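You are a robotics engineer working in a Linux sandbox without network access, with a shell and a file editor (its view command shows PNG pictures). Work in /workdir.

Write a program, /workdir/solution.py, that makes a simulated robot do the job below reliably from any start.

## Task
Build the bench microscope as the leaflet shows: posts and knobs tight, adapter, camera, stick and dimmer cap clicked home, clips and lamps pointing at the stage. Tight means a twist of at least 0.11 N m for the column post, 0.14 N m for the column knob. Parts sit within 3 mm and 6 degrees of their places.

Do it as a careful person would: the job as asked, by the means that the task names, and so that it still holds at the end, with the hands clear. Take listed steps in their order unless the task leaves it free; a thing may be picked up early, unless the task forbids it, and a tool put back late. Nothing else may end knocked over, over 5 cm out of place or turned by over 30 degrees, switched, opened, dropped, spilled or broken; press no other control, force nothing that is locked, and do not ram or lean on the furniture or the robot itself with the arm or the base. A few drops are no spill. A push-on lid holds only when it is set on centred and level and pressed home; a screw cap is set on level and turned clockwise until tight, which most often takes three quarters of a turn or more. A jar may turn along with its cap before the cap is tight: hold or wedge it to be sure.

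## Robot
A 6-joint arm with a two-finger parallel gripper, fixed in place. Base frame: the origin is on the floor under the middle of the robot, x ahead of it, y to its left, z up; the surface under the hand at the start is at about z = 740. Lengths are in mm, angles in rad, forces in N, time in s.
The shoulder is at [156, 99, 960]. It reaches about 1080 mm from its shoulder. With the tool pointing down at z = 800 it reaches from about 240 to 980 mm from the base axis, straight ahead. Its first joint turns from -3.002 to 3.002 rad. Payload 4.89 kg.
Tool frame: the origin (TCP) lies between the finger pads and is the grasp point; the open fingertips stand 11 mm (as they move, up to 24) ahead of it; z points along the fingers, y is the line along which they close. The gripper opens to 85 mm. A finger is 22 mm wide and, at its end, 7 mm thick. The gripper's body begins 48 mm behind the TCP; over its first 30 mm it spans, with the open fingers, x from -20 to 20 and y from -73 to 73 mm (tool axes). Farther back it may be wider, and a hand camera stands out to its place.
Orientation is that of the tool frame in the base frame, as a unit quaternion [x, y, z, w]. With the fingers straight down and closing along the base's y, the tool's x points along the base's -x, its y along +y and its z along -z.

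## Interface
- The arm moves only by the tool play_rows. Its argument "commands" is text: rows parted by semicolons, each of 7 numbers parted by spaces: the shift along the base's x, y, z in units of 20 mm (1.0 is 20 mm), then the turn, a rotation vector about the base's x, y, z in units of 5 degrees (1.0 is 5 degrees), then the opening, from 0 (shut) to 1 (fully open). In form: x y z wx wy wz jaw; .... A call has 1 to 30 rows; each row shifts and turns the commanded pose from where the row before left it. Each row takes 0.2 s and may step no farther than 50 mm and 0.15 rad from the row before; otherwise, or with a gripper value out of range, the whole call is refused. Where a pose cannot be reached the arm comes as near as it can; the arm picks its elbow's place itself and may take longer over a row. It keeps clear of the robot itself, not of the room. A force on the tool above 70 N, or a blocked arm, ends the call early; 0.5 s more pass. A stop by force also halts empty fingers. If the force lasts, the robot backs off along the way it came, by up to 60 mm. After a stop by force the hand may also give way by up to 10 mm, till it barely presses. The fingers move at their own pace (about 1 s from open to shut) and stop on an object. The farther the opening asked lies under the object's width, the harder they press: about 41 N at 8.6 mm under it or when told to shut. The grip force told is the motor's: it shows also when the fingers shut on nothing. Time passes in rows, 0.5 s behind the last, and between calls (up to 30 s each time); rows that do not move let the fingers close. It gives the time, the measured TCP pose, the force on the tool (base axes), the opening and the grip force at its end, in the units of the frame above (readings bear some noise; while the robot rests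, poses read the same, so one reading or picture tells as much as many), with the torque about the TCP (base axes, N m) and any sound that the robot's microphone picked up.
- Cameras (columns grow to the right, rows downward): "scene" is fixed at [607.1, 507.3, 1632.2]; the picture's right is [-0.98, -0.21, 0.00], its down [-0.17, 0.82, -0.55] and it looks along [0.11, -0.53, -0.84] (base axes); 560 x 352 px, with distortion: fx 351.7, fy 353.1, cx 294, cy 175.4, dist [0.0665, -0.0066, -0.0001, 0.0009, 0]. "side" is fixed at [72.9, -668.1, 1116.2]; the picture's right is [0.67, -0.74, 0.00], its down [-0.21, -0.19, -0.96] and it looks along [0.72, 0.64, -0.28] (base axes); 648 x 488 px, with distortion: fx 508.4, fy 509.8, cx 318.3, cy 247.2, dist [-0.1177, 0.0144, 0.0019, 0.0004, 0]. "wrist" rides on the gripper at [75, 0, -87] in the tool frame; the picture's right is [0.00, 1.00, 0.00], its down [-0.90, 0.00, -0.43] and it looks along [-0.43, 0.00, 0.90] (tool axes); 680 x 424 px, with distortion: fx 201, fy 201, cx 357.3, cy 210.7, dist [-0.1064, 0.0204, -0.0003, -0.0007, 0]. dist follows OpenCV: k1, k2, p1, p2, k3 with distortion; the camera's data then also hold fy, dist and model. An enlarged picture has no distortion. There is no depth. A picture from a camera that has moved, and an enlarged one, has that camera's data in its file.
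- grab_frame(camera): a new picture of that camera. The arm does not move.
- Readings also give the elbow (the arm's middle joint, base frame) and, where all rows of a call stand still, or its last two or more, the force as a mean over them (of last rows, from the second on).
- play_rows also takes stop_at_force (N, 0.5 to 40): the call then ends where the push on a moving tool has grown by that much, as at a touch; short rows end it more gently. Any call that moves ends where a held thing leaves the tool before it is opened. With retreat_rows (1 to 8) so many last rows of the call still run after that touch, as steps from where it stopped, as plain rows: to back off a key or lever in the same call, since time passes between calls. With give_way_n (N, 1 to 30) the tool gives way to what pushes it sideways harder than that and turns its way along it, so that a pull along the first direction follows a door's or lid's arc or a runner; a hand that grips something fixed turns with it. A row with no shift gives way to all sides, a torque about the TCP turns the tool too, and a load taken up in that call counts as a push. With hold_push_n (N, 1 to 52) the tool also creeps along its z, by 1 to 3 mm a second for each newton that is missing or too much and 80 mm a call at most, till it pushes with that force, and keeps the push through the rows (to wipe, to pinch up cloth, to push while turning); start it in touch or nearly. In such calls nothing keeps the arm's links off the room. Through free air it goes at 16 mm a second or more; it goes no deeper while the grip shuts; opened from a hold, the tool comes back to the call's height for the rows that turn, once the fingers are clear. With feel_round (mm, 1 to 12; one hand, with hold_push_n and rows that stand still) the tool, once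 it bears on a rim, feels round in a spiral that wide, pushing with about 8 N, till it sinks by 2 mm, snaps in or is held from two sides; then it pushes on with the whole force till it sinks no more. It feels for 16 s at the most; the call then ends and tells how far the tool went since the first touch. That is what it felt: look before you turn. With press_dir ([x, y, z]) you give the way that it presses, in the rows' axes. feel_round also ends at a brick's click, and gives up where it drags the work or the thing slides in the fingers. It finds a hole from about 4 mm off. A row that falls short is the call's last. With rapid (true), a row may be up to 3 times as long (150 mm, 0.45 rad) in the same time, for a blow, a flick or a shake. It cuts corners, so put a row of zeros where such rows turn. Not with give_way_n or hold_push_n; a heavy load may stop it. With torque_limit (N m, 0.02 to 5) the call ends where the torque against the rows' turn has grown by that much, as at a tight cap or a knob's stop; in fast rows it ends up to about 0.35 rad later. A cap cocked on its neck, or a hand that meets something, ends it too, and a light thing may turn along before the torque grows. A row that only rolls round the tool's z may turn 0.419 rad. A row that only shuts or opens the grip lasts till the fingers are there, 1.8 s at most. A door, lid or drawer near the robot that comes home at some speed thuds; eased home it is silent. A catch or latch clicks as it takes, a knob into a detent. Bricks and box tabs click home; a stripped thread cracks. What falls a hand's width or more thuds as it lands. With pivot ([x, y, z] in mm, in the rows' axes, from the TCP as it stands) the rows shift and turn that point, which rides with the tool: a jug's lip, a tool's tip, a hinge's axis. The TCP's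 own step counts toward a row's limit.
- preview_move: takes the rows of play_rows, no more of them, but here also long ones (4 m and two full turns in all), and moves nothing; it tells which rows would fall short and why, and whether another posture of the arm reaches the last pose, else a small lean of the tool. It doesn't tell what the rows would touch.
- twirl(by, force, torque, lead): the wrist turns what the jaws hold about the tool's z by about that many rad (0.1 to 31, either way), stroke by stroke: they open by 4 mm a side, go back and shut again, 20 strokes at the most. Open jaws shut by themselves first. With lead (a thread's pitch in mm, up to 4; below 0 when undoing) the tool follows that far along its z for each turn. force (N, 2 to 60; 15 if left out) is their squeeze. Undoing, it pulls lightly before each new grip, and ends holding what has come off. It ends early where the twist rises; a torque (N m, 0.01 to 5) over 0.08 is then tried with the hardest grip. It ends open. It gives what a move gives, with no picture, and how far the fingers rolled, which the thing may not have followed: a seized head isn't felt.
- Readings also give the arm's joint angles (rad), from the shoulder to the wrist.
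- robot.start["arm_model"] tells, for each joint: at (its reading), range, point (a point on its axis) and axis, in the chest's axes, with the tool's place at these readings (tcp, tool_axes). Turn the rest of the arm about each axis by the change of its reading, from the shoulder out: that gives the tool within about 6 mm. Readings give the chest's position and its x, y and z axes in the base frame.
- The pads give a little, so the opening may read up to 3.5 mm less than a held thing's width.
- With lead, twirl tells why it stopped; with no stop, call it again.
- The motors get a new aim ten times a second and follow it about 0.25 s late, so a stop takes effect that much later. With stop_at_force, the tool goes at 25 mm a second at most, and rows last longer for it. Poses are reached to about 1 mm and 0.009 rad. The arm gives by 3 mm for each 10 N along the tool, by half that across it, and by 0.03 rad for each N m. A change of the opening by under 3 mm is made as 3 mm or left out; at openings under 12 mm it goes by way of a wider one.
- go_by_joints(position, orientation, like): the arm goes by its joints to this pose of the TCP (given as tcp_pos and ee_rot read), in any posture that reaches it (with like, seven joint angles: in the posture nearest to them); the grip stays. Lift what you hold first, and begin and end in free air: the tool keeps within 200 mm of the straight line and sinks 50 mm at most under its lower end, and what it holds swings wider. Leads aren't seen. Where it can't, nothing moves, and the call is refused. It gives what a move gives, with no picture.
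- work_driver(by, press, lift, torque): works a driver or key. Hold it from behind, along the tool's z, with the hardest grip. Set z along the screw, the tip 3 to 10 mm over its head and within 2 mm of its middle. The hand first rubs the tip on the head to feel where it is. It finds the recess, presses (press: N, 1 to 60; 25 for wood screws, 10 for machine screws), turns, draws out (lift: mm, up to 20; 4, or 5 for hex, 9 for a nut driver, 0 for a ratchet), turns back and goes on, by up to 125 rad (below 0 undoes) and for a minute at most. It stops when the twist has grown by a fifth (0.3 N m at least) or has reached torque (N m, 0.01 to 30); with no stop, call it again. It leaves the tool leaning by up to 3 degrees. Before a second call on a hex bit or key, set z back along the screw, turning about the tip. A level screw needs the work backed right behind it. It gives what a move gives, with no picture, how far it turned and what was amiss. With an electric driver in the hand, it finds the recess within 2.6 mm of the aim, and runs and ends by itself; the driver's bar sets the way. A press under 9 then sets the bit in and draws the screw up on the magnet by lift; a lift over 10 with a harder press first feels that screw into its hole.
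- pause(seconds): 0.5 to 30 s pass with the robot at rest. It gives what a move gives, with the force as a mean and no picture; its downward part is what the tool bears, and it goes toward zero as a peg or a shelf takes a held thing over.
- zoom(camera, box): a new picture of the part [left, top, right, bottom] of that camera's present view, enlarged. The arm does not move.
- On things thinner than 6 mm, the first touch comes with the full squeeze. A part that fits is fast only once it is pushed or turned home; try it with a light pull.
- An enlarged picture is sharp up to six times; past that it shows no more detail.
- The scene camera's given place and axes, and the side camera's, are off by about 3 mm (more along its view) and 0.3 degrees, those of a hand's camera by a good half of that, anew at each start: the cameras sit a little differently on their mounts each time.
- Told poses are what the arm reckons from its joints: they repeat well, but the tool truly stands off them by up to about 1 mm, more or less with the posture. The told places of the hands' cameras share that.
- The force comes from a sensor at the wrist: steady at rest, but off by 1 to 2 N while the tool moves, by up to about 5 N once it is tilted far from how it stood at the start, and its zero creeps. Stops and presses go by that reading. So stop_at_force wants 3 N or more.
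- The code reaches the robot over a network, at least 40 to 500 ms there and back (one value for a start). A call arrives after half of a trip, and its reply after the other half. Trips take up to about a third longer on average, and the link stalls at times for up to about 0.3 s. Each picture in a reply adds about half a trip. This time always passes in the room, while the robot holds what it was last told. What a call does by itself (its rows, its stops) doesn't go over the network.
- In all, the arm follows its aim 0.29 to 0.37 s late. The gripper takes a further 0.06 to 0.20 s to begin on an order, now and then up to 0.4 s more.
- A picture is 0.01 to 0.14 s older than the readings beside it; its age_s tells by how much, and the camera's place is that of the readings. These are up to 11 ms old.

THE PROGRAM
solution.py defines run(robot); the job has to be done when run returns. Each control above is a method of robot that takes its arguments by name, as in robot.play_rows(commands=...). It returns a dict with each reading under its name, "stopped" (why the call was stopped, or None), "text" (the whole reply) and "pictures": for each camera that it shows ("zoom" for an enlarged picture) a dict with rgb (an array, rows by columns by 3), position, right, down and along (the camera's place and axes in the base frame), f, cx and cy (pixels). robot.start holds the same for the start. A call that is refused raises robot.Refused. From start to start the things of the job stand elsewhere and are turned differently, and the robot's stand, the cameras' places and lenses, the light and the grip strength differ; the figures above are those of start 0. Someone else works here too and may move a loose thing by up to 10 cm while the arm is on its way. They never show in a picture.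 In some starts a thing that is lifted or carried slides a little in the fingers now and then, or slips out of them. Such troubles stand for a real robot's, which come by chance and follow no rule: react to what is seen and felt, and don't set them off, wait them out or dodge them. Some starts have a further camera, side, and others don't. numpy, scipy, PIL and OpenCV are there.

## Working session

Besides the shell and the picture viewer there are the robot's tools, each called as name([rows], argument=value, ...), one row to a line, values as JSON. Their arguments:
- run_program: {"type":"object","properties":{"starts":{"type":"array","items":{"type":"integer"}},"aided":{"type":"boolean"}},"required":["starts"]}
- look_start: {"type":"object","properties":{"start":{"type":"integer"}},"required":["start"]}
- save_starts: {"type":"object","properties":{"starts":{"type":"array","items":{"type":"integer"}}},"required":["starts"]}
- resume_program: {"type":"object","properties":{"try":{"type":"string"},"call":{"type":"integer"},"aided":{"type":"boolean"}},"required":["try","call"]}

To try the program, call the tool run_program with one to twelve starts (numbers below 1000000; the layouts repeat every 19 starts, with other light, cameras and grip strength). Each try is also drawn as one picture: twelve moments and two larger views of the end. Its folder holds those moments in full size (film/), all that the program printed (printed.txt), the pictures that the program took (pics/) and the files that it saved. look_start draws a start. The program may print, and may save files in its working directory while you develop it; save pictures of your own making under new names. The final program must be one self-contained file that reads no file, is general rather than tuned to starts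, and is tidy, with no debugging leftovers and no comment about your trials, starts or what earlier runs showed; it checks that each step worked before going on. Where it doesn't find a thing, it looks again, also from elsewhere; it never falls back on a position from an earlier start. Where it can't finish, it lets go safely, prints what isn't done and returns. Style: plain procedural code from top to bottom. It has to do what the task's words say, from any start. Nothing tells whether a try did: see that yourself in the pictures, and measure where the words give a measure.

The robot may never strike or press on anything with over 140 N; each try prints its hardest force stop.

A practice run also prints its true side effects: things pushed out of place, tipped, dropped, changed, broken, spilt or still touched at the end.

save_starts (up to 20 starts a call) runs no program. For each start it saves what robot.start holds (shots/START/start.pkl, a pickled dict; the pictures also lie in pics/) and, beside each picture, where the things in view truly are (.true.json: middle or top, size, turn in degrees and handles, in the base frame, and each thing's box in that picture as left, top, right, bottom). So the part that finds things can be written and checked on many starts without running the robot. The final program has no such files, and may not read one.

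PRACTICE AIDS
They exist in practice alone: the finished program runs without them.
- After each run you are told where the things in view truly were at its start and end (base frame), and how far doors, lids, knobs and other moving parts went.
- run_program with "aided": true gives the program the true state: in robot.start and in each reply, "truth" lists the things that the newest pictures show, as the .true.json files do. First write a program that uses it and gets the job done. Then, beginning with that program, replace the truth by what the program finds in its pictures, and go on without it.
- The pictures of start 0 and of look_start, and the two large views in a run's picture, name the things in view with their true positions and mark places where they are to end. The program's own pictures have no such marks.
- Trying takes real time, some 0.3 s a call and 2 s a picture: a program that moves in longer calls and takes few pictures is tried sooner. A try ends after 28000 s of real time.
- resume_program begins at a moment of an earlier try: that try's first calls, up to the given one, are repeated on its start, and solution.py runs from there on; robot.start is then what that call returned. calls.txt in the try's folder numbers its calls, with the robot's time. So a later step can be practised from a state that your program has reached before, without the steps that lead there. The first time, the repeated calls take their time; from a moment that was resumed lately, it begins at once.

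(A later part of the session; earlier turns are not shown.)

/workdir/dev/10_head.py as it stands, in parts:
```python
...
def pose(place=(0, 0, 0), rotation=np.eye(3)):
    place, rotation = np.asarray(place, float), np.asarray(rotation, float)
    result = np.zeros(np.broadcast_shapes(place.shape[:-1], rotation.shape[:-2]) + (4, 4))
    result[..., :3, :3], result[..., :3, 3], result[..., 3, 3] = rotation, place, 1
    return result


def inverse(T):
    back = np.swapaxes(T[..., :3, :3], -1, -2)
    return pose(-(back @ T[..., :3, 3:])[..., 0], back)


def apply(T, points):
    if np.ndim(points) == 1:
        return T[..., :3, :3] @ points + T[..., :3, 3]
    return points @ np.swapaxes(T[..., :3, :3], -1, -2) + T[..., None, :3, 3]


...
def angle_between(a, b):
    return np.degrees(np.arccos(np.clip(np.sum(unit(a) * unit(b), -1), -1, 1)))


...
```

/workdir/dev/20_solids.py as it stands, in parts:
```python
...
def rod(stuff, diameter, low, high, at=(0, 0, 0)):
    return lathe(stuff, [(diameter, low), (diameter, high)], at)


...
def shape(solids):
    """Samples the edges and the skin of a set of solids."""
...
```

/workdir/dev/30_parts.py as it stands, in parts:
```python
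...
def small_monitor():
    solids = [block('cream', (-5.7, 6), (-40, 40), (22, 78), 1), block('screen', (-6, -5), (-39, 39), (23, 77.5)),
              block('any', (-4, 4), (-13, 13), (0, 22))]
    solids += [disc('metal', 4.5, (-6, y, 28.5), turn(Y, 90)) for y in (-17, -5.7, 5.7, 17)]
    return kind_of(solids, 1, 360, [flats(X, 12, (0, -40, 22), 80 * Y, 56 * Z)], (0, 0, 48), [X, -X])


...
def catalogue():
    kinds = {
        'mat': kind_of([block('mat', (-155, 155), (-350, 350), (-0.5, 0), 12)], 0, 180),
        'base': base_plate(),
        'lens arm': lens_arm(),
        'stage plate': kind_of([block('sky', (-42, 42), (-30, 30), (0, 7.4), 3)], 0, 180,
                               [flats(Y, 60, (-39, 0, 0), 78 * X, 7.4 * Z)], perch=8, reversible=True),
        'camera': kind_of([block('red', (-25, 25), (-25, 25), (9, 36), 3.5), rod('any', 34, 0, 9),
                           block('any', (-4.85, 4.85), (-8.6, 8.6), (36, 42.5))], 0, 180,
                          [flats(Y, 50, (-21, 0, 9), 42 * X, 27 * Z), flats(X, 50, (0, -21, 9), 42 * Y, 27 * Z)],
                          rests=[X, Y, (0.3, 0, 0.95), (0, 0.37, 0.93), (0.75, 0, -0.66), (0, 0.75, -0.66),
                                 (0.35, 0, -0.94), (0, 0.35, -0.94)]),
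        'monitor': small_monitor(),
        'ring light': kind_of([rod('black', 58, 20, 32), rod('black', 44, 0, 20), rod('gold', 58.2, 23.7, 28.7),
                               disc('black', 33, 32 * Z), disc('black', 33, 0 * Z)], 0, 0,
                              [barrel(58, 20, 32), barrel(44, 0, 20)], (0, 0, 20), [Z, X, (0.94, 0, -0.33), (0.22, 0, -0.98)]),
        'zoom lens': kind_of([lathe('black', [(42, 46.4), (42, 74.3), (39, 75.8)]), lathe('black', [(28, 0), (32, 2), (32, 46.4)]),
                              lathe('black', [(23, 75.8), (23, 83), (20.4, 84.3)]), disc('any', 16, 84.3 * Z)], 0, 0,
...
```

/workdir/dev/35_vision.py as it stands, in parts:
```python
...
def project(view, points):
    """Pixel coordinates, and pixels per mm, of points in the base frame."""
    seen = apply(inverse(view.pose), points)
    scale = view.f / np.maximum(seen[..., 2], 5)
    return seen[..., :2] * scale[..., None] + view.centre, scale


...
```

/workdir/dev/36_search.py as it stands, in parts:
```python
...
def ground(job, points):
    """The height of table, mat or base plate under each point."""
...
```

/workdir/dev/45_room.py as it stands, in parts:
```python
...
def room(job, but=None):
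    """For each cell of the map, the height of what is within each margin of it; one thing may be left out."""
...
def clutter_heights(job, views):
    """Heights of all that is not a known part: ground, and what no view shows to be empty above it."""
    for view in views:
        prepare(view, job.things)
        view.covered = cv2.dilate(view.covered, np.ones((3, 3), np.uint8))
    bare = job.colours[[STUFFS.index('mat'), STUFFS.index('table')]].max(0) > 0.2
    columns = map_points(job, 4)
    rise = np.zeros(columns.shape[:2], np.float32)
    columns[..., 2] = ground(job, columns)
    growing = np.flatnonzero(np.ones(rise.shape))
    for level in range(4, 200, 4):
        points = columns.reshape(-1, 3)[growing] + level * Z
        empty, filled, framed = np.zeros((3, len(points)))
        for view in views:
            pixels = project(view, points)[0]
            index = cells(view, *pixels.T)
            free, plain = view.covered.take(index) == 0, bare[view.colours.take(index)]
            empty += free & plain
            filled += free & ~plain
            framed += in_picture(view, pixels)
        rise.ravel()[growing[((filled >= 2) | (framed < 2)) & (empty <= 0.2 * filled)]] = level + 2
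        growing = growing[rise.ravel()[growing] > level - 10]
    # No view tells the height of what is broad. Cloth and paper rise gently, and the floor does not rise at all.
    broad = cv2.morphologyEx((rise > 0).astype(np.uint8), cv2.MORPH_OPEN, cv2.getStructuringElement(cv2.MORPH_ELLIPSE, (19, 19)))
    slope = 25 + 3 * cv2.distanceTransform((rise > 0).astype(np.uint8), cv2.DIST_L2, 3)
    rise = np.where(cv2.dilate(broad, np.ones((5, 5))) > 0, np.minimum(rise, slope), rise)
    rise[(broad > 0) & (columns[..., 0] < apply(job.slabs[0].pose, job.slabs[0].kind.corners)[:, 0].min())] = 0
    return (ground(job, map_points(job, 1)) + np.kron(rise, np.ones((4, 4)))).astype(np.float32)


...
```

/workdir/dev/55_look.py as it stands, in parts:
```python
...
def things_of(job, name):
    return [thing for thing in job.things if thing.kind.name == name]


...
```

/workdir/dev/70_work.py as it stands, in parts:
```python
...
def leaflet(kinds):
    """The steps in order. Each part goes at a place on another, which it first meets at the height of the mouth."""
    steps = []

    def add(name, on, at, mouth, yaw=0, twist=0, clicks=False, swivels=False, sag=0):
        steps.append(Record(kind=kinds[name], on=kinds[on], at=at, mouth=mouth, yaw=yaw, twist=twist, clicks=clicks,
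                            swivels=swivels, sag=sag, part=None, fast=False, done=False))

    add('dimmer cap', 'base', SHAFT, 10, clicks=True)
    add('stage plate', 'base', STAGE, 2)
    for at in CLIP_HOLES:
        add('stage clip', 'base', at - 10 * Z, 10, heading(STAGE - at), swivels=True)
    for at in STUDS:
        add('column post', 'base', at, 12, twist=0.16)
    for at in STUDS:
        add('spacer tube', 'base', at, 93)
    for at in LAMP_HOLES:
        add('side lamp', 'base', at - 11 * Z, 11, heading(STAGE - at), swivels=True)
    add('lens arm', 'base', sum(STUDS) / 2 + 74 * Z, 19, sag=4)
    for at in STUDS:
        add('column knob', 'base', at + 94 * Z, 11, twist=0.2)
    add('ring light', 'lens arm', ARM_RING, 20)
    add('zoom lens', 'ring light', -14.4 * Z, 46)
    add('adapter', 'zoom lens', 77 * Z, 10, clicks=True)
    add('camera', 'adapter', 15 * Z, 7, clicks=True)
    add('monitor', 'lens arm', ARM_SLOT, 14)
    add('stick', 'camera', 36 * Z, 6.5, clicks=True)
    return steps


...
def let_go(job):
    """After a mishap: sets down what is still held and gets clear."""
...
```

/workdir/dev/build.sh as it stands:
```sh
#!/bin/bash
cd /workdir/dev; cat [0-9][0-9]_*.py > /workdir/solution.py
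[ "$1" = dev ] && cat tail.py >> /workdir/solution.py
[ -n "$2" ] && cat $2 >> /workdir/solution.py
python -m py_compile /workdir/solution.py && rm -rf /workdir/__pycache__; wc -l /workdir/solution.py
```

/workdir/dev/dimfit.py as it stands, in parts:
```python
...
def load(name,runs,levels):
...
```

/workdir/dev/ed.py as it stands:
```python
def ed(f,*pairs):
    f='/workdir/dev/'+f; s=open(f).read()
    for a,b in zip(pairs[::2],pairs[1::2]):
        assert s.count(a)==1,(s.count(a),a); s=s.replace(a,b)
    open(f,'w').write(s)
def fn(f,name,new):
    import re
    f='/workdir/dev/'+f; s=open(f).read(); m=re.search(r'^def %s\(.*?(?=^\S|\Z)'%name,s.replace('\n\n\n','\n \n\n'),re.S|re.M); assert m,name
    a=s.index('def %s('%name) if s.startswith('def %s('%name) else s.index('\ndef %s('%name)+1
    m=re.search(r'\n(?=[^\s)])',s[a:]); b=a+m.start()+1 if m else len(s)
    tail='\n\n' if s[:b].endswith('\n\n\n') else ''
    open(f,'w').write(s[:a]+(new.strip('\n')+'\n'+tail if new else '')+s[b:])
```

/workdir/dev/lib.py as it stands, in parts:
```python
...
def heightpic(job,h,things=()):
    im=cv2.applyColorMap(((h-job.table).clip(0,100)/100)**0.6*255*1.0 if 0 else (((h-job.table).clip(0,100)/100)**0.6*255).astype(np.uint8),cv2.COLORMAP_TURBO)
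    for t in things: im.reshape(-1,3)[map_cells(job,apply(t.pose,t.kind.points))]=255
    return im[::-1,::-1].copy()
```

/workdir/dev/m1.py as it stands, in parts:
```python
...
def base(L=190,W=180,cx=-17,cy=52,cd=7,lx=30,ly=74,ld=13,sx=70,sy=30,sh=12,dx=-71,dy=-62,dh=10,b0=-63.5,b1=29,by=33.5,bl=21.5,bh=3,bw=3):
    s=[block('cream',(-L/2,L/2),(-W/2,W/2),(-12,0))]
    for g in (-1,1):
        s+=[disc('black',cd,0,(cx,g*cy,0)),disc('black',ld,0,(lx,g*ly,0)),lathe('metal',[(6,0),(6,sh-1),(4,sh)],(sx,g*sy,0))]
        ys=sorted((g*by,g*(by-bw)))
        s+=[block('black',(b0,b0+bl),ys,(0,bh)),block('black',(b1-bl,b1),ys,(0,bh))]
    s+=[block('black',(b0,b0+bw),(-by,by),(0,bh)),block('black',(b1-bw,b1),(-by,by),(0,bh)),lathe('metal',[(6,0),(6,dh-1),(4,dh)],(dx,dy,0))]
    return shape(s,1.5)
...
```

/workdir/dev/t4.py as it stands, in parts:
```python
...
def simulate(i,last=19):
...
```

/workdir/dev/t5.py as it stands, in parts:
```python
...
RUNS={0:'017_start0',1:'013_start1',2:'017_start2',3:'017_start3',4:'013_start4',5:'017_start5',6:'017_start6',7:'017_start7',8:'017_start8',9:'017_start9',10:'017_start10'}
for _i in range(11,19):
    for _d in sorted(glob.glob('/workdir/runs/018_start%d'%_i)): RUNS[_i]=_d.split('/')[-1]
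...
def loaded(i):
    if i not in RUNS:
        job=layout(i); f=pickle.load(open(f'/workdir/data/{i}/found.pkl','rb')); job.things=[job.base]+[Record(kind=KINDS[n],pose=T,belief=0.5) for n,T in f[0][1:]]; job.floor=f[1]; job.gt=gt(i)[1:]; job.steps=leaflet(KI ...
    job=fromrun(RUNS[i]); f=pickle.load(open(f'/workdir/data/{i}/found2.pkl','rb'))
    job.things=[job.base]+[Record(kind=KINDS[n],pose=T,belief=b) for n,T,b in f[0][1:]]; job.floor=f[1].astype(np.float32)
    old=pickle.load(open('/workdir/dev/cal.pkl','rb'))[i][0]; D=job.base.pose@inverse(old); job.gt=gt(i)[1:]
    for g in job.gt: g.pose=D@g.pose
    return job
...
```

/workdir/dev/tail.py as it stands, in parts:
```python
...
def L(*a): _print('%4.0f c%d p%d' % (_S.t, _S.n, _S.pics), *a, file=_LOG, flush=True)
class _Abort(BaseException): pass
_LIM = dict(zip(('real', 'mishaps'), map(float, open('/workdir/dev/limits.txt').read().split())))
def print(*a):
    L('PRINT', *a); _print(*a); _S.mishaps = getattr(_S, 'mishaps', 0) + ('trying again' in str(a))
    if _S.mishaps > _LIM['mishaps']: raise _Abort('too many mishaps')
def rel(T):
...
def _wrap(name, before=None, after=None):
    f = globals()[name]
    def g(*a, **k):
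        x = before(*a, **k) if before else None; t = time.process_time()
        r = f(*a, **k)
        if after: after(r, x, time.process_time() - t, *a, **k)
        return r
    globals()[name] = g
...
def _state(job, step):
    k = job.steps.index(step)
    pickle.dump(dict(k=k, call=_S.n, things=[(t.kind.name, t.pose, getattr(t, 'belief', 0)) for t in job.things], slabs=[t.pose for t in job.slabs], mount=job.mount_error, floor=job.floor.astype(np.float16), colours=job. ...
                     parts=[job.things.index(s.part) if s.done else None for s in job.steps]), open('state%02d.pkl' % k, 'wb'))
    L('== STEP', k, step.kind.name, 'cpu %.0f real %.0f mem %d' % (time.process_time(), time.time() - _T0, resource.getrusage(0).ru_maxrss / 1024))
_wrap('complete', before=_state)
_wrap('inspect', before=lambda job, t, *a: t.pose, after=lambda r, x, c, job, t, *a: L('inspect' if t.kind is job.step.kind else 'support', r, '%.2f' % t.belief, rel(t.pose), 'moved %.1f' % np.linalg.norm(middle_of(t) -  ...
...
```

View /tmp/a.png

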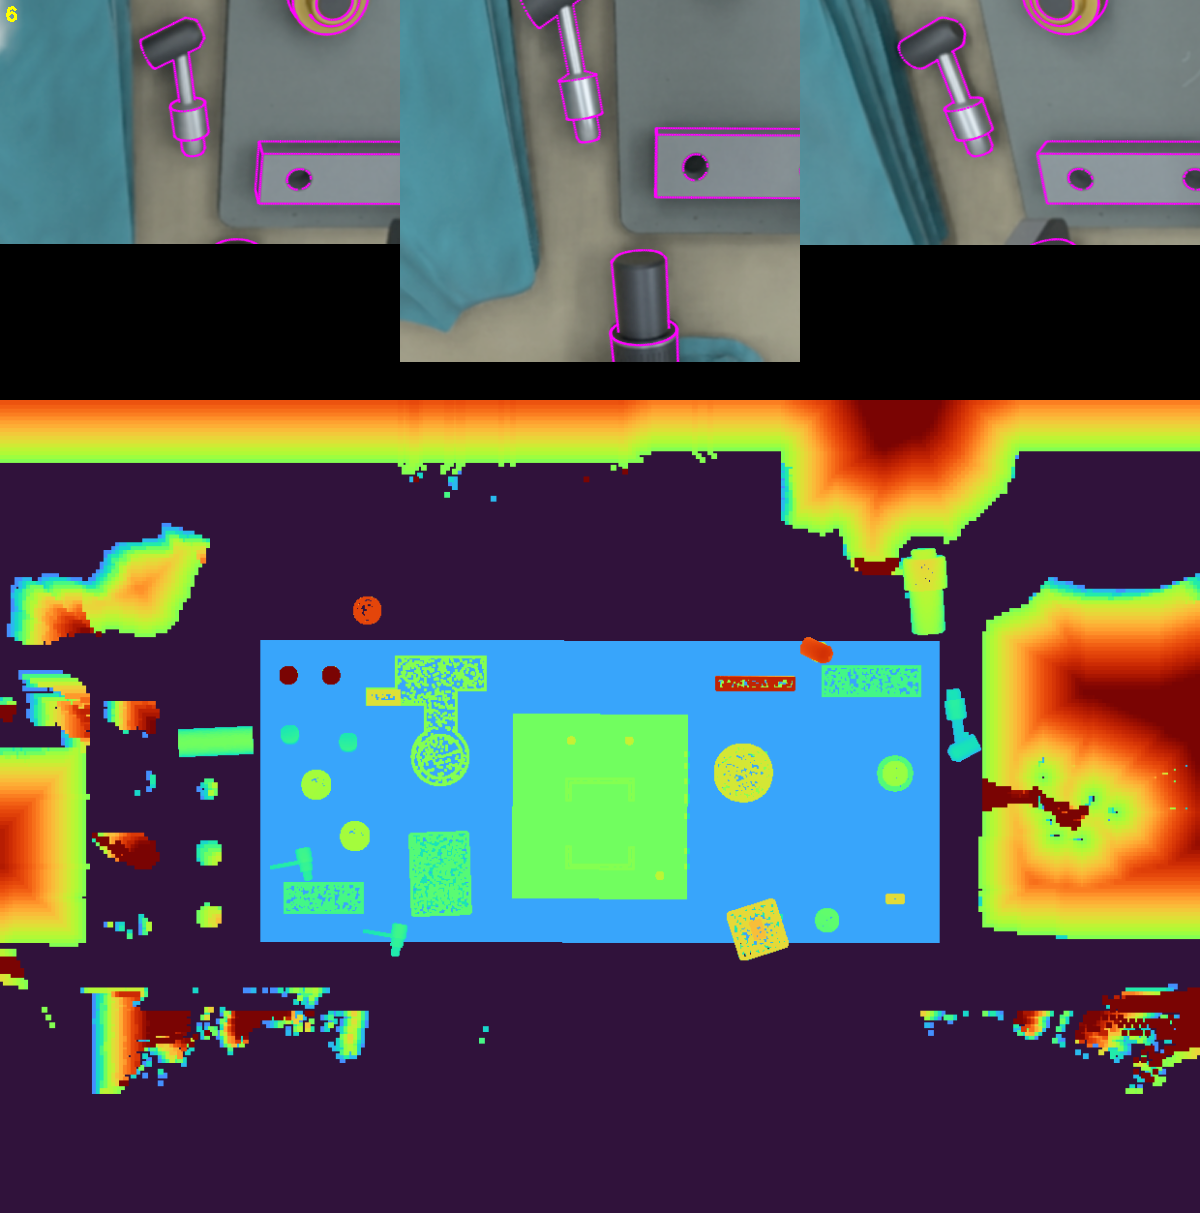

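```bash
cd /workdir/dev; export OMP_NUM_THREADS=1 OPENBLAS_NUM_THREADS=1
cat > e.py <<'E'
from ed import *
ed('45_room.py','''    broad = cv2.morphologyEx((rise > 0).astype(np.uint8), cv2.MORPH_OPEN, cv2.getStructuringElement(cv2.MORPH_ELLIPSE, (19, 19)))
    slope = 25 + 3 * cv2.distanceTransform((rise > 0).astype(np.uint8), cv2.DIST_L2, 3)
    rise = np.where(cv2.dilate(broad, np.ones((5, 5))) > 0, np.minimum(rise, slope), rise)
    rise[(broad > 0) & (columns[..., 0] < apply(job.slabs[0].pose, job.slabs[0].kind.corners)[:, 0].min())] = 0
''','''    taken = cv2.morphologyEx((rise > 0).astype(np.uint8), cv2.MORPH_CLOSE, np.ones((4, 4)))
    broad = cv2.morphologyEx(taken, cv2.MORPH_OPEN, cv2.getStructuringElement(cv2.MORPH_ELLIPSE, (17, 17)))
    slope = 22 + 2.2 * cv2.distanceTransform(taken, cv2.DIST_L2, 3)
    rise = np.where(cv2.dilate(broad, np.ones((9, 9))) > 0, np.minimum(rise, np.minimum(slope, 70)), rise)
    before_mat = apply(job.slabs[0].pose, job.slabs[0].kind.corners)[:, 0].min() - columns[..., 0]
    rise[before_mat > np.where(broad, 0, 50)] = 0
''')
E
python e.py
cat > e.py <<'E'
from t5 import *
ims=[]
for i in range(11):
    j=loaded(i); j.floor=clutter_heights(j,j.views); f=list(pickle.load(open(f'/workdir/data/{i}/found2.pkl','rb'))); f[1]=j.floor.astype(np.float16); pickle.dump(f,open(f'/workdir/data/{i}/found2.pkl','wb'))
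    ims.append(cv2.resize(heightpic(j,room(j)[:,1].reshape(j.floor.shape))[40:660],None,fx=0.4,fy=0.4))
ims.append(cv2.resize(cv2.imread('/workdir/shots/2/pics/000_scene.png'),ims[0].shape[1::-1]))
cv2.imwrite('/tmp/a.png',np.vstack([np.hstack(ims[k:k+3]) for k in range(0,12,3)]))
E
python e.py; python t4.py 0
```

```text
L0 57s
   stage clip (-75 301 -10 t94 y100) | [direct None] park c4.8 w0 l82 o11/11 t6/3(-79 -237 -12 t90 y44) | c10.6 w13 l322 o23/23 t53/38 6s
   side lamp (120 -365 -16 t92 y-82) | [direct None] park c10.8 w18 l75 o24/28 t17/15(-5 -249 -9 t90 y-120) | c11.6 w18 l60 o28/54 t30/60 | adjust 75 c3.7 w16 l0 o26/26 t0/0 9s
   zoom lens (181 -340 -12 t83 y-22) | [direct None] park c3.5 w32 l255 o42/42 t22/22(-5 -258 -2 t83 y-60) | c3.9 w42 l45 o52/52 t38/45 2s
```

View /tmp/a.png

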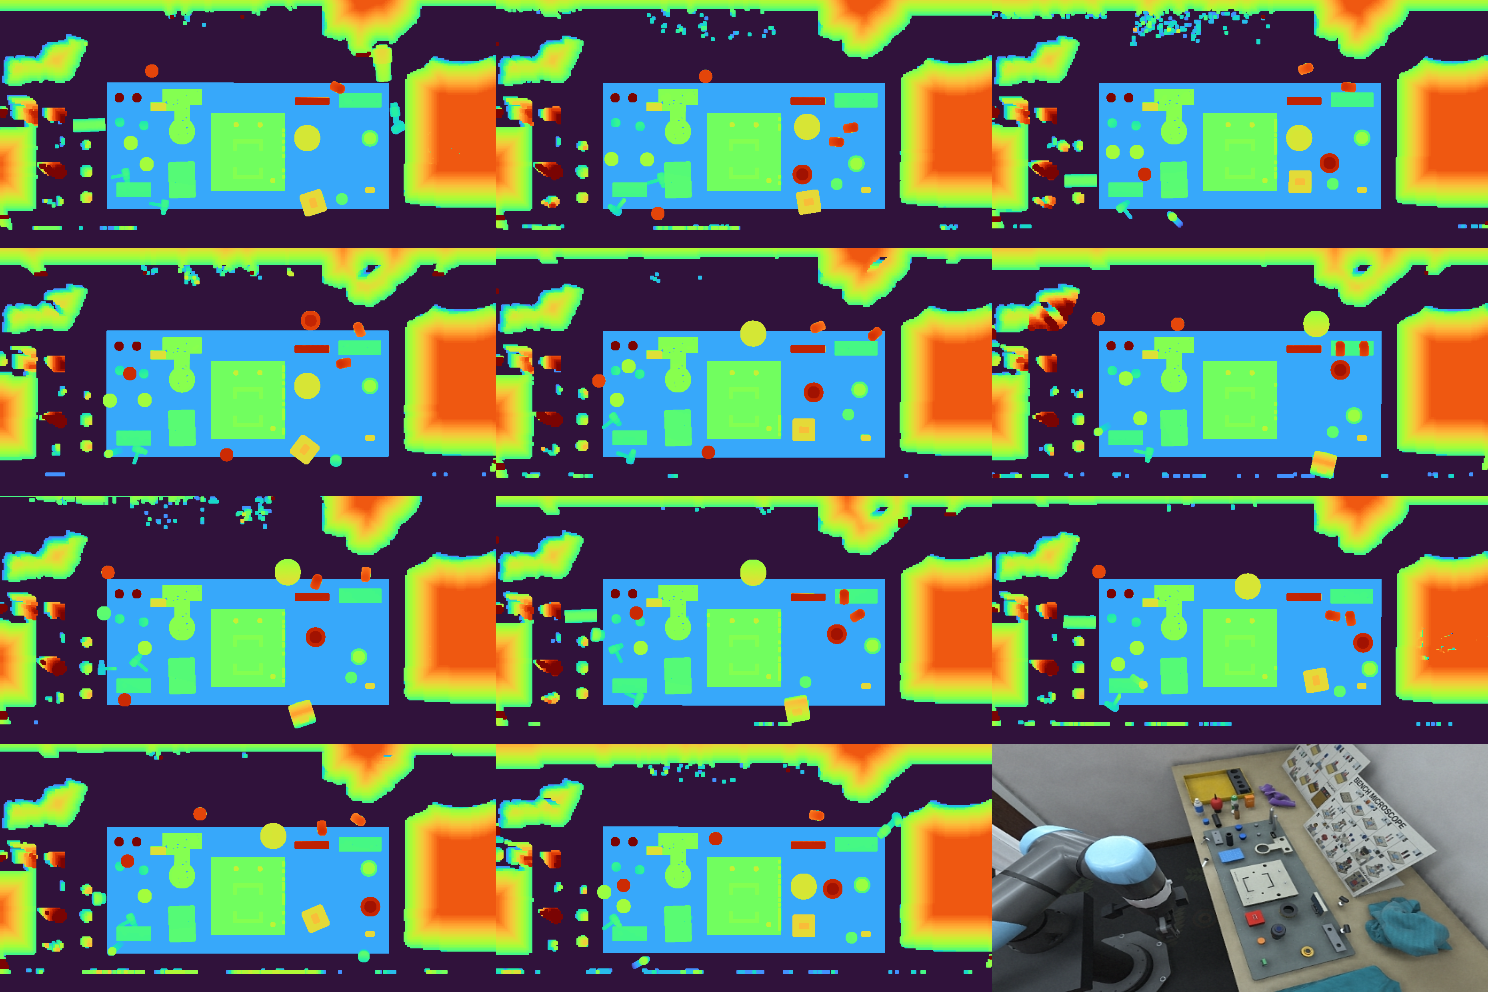

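```bash
cd /workdir/dev; export OMP_NUM_THREADS=1 OPENBLAS_NUM_THREADS=1; sed -i 's/np.where(broad, 0, 50)/np.where(broad, 0, 38)/' 45_room.py
cat > e.py <<'E'
from t5 import *
for i in (2,7):
    j=loaded(i); sift=cv2.SIFT_create(); F=[sift.detectAndCompute(cv2.cvtColor(v.image,cv2.COLOR_RGB2GRAY),None) for v in j.views]; P=[]
    def M(v): return np.array([[v.f,0,v.centre[0]],[0,v.f,v.centre[1]],[0,0,1]])@inverse(v.pose)[:3]
    for a in range(10,len(F)):
        for b in range(a+1,len(F)):
            ms=[m for m,n in cv2.BFMatcher().knnMatch(F[a][1],F[b][1],2) if m.distance<0.7*n.distance]
            if len(ms)<5: continue
            pa=np.array([F[a][0][m.queryIdx].pt for m in ms]); pb=np.array([F[b][0][m.trainIdx].pt for m in ms])
            Q=cv2.triangulatePoints(M(j.views[a]),M(j.views[b]),pa.T,pb.T); Q=(Q[:3]/Q[3]).T
            ok=(np.linalg.norm(project(j.views[a],Q)[0]-pa,axis=1)<1)&(np.linalg.norm(project(j.views[b],Q)[0]-pb,axis=1)<1); P.append(Q[ok])
    P=np.vstack(P)-(*j.base.pose[:2,3],j.table); print(i,len(P))
    for y0,y1 in ((100,450),(-200,100),(-450,-200)):
        print(y0,y1,[(x,np.median(P[s,2]).round(),int(s.sum())) for x in range(220,420,20) for s in [(P[:,0]>x)&(P[:,0]<x+20)&(P[:,1]>y0)&(P[:,1]<y1)] if s.sum()>3].__repr__().replace('np.float64',''))
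E
python e.py
```

```text
2 495
100 450 [(260, (30.0), 55), (280, (56.0), 25), (300, (75.0), 11)]
-200 100 [(260, (25.0), 61), (280, (53.0), 90)]
-450 -200 []
7 435
100 450 [(260, (17.0), 7), (280, (36.0), 31), (300, (75.0), 14)]
-200 100 [(260, (25.0), 16), (280, (54.0), 43), (300, (78.0), 13)]
-450 -200 []
```

```bash
cd /workdir/dev; export OMP_NUM_THREADS=1 OPENBLAS_NUM_THREADS=1
cat > e.py <<'E'
from ed import *
ed('45_room.py','''    before_mat = apply(job.slabs[0].pose, job.slabs[0].kind.corners)[:, 0].min() - columns[..., 0]
    rise[before_mat > np.where(broad, 0, 38)] = 0
''','''    from_mat = columns - job.slabs[0].pose[:3, 3]
    rise[from_mat[..., 0] < np.where(broad, -155, -193)] = 0
    # The leaflet stands behind the mat and leans back; its paper is too like the table to be told by colour.
    rise = np.maximum(rise, 1.3 * (from_mat[..., 0] - 226) * (from_mat[..., 1] > -215))
''')
E
python e.py
cat > e.py <<'E'
from t5 import *
for i in range(11):
    j=loaded(i); print(i,(j.slabs[0].pose[:3,3]-j.base.pose[:3,3]).round(1),end=' ')
    for n in ('camera','monitor','stick','adapter','zoom lens','side lamp','spacer tube','column post','lens arm','ring light'):
        for t in things_of(j,n):
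            c=apply(t.pose,t.kind.corners); 
            if angle_between(t.pose[:3,2],Z)<3: print(n.split()[-1],'%.1f'%(c[:,2]-ground(j,c)).min(),end=' ')
    print()
    j.floor=clutter_heights(j,j.views); f=list(pickle.load(open(f'/workdir/data/{i}/found2.pkl','rb'))); f[1]=j.floor.astype(np.float16); pickle.dump(f,open(f'/workdir/data/{i}/found2.pkl','wb'))
E
python e.py; cat dims.py | head -40
```

```text
0 [ 15.4   0.  -18. ] camera -0.3 monitor -0.7 stick -0.7 adapter -0.1 lamp 0.3 tube -0.0 post 0.2 post 0.1 arm -0.1 light 0.0 
1 [ 15.1  -0.2 -18. ] camera -0.1 monitor -0.7 stick -0.3 adapter 0.4 lens 0.3 lamp 0.8 lamp 0.5 tube 0.4 post 0.1 post 0.1 arm -0.1 light 0.3 
2 [ 15.3   0.1 -18. ] camera -0.5 monitor -0.8 stick -0.1 adapter 0.3 lens 0.2 lamp 0.4 lamp 0.6 post 0.2 post 0.2 arm -0.1 light 0.2 
3 [ 15.8   0.7 -18. ] camera -0.5 monitor -0.6 stick -0.5 adapter 0.1 lens -0.3 lamp 0.6 lamp 0.8 post 0.3 post -0.3 arm -0.1 light 0.2 
4 [ 14.3   0.1 -18. ] camera -0.4 monitor -0.9 adapter 0.1 lens 0.2 lamp 0.6 lamp 0.2 post 0.2 post 0.1 arm -0.1 light 0.1 
5 [ 15.   -0.5 -18. ] monitor -0.6 stick -0.5 adapter -0.0 lens -0.0 lamp 2.5 lamp 2.1 post -0.6 post -0.6 arm -0.3 
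6 [ 15.2  -0.2 -18. ] monitor -0.6 stick -0.9 adapter 0.0 lens 0.3 lamp 0.2 lamp 0.6 tube 0.2 post 0.3 post 0.4 arm 0.1 
7 [ 14.3   0.1 -18. ] monitor -0.6 stick -0.0 adapter 0.1 lens 0.2 lamp 2.5 lamp 0.5 tube 0.2 post 0.1 post -0.2 arm -0.2 
8 [ 15.1  -0.4 -18. ] camera -0.5 monitor -1.2 stick -0.4 adapter 0.1 lens -0.1 lamp 0.4 lamp 0.4 tube -0.4 post -0.5 post -0.3 arm -0.4 light 0.3 
9 [ 14.3  -0.2 -18. ] camera -0.7 monitor -0.5 stick -0.1 adapter 0.3 lens 0.1 lamp 0.6 lamp 0.1 tube 0.3 post -0.3 post -0.3 arm -0.2 light 0.0 
10 [ 15.2  -0.1 -18. ] camera -0.5 monitor -0.7 stick -0.9 adapter 0.1 lens 0.0 lamp 0.6 tube -0.1 post 0.1 post -0.1 arm -0.0 light 0.2 
# dims.py 'run,run' name... : per-solid residuals from the close views of upright parts resting at known heights
from lib import *
import re
def cases(run):
    job=fromrun(run,1); B=job.base.pose; name=None; lastp=0
    for l in open(job.d+'/log.txt'):
        m=re.match(r' *\d+ c(\d+) p(\d+) (.*)',l)
        if not m: continue
        p,s=int(m[2]),m[3]
        if s.startswith('== STEP'): name=s[8:].rsplit(' cpu',1)[0].lstrip('0123456789 ')
        q=re.match(r'inspect True \S+ \((\S+) (\S+) (\S+) t(\d+) y(\S+)\)',s)
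        if q: yield job,name,list(range(max(lastp+1,p-2),p+1)),vec(*map(float,q.groups()[:3])),float(q[4]),float(q[5]),'misfit' in s
        lastp=p
if __name__=='__main__':
  names=sys.argv[2:]; acc={}; ims=[]
  for run in sys.argv[1].split(','):
    for job,name,ps,p,tilt,yaw,home in cases(run):
        if name not in names or 4<tilt<176: continue
        k=KINDS[name]; B=job.base.pose; vs=[runview(job,job.d,job.R,job.zooms[i-1]) for i in ps]
        if tilt>90: p=p-8*Z
        T=pose(B[:3,3]+p,turn(Z,yaw)); lv=min((-26,-18,-10,-4,0) if not home else (0,-10,-11,74,94,p[2]+1.5) if name not in('zoom lens','adapter','camera','stick') else (p[2],),key=lambda z:abs(z-p[2]))
        if name=='dimmer cap' and home: continue
        free=refine(job,k,T,vs,[],(2,1.2,.8,.6),vec(3,3,3,.05,.05,3)); T[2,3]=B[2,3]+lv
        f=refine(job,k,T,vs,[],(2,1.2,.8,.6),vec(3,3,.01,.05,.05,3))
        print(run,name,ps,'level',lv,'free z %+.1f q %.2f/%.2f'%(free.pose[2,3]-T[2,3],free.quality,f.quality))
        ims+=[draw(v,[f],middle_of(f),170,150/k.radius/project(v,middle_of(f))[1]) for v in vs]
        for v in vs:
            s=outline(k,apply(inverse(f.pose),v.pose[:3,3]),600); s=s[in_sight(v,apply(f.pose,s[:,:3]),[])]
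            if len(s)<5: continue
            J,d,c,sg=edge_equations(v,k,f.pose,s,1.5,np.zeros(6),np.zeros(3)); n=J[:,:3]@f.pose[:3,:3]
            own=np.argmin([np.abs(depth_outside([b],s[:,:3]))+1e-3*b.radius/100 for b in k.solids],0)
            for j,b in enumerate(k.solids):
                m=own==j; lo,hi=b.corners.min(0),b.corners.max(0); u=(s[m,:3]-lo)/(hi-lo)
                acc.setdefault((k.name,j),[]).append(np.column_stack([n[m]*(1-u),n[m]*u,d[m],c[m]]))
  for (name,j),r in sorted(acc.items()):
    r=np.vstack(r); A,d,c=r[:,:6],r[:,6],r[:,7]; x=np.zeros(6)
    if len(r)<10: continue
    for it in range(20):
        w=c/(1+((d-A@x)/max(0.25,1-it/10))**2)**2; x=np.linalg.solve(A.T@(A*w[:,None])+2*np.eye(6),A.T@(w*d))
    b=KINDS[name].solids[j]; lo,hi=b.corners.min(0),b.corners.max(0)
```

```bash
cd /workdir/dev; export OMP_NUM_THREADS=1 OPENBLAS_NUM_THREADS=1
cat > e.py <<'E'
from ed import *
ed('30_parts.py',"(-25, 25), (9, 36), 3.5), rod('any', 34, 0, 9)","(-25, 25), (8.2, 35.2), 3.5), rod('any', 34, 0, 8.2)",'(36, 42.5)','(35.2, 41.7)','(-21, 0, 9), 42 * X','(-21, 0, 8.2), 42 * X','(0, -21, 9), 42 * Y','(0, -21, 8.2), 42 * Y',
'(22, 78), 1)','(21.3, 77.3), 1)','(23, 77.5)','(22.3, 76.8)','(0, 22))]','(0, 21.3))]','(-6, y, 28.5)','(-6, y, 27.8)','(0, -40, 22), 80','(0, -40, 21.3), 80')
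ed('70_work.py',"'camera', 36 * Z, 6.5","'camera', 35.2 * Z, 6.5","'adapter', 15 * Z, 7","'adapter', 14.6 * Z, 7")
ed('tail.py',"if _S.mishaps > _LIM['mishaps']: raise _Abort('too many mishaps')","if _S.mishaps > _LIM['mishaps']: _S.mishaps = 0; raise _Skip()",
"class _Abort(BaseException): pass","class _Abort(BaseException): pass\nclass _Skip(BaseException): pass",
"_wrap('complete', before=_state)","""_complete = complete
def complete(job, step):
    _state(job, step); _S.mishaps = 0
    try: return _complete(job, step)
    except _Skip: L('SKIPPED'); let_go(job); return False""")
E
python e.py; sed -i 's/range(11,19):/range(11,19):/; s/018_start%d.%_i)/018_start%d'"'"'%(_i+19))/' t5.py; grep -n 018 t5.py; /usr/bin/time -v python t4.py 17 2>&1 | grep -E 'Maximum res|^L'; echo "4800 3" > limits.txt; ./build.sh dev; free -m
```

```text
4:    for _d in sorted(glob.glob('/workdir/runs/018_start%d'%(_i+19))): RUNS[_i]=_d.split('/')[-1]
1919 /workdir/solution.py
               total        used        free      shared  buff/cache   available
Mem:            3984         351        3248          13         612        3633
Swap:              0           0           0
```

```bash
cd /workdir/dev; export OMP_NUM_THREADS=1 OPENBLAS_NUM_THREADS=1; python -c "
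import resource,t4
t4.simulate(17); print(resource.getrusage(0).ru_maxrss/1024)"
```

```text
L17 51s
   stage clip (-49 281 -8 t102 y-89) | [direct None] park c7.6 w6 l82 o16/16 t20/8(-70 -270 -12 t90 y24) | c9.6 w13 l330 o23/23 t60/30 1s
   column knob (88 392 -3 t178 y-177) | [direct None] park c8.1 w28 l240 o38/38 t59/30(74 174 -4 t90 y-90) | c8.5 w28 l330 o38/38 t60/30 | adjust 0 c2.5 w28 l0 o38/38 t0/0 21s
252.4765625
```

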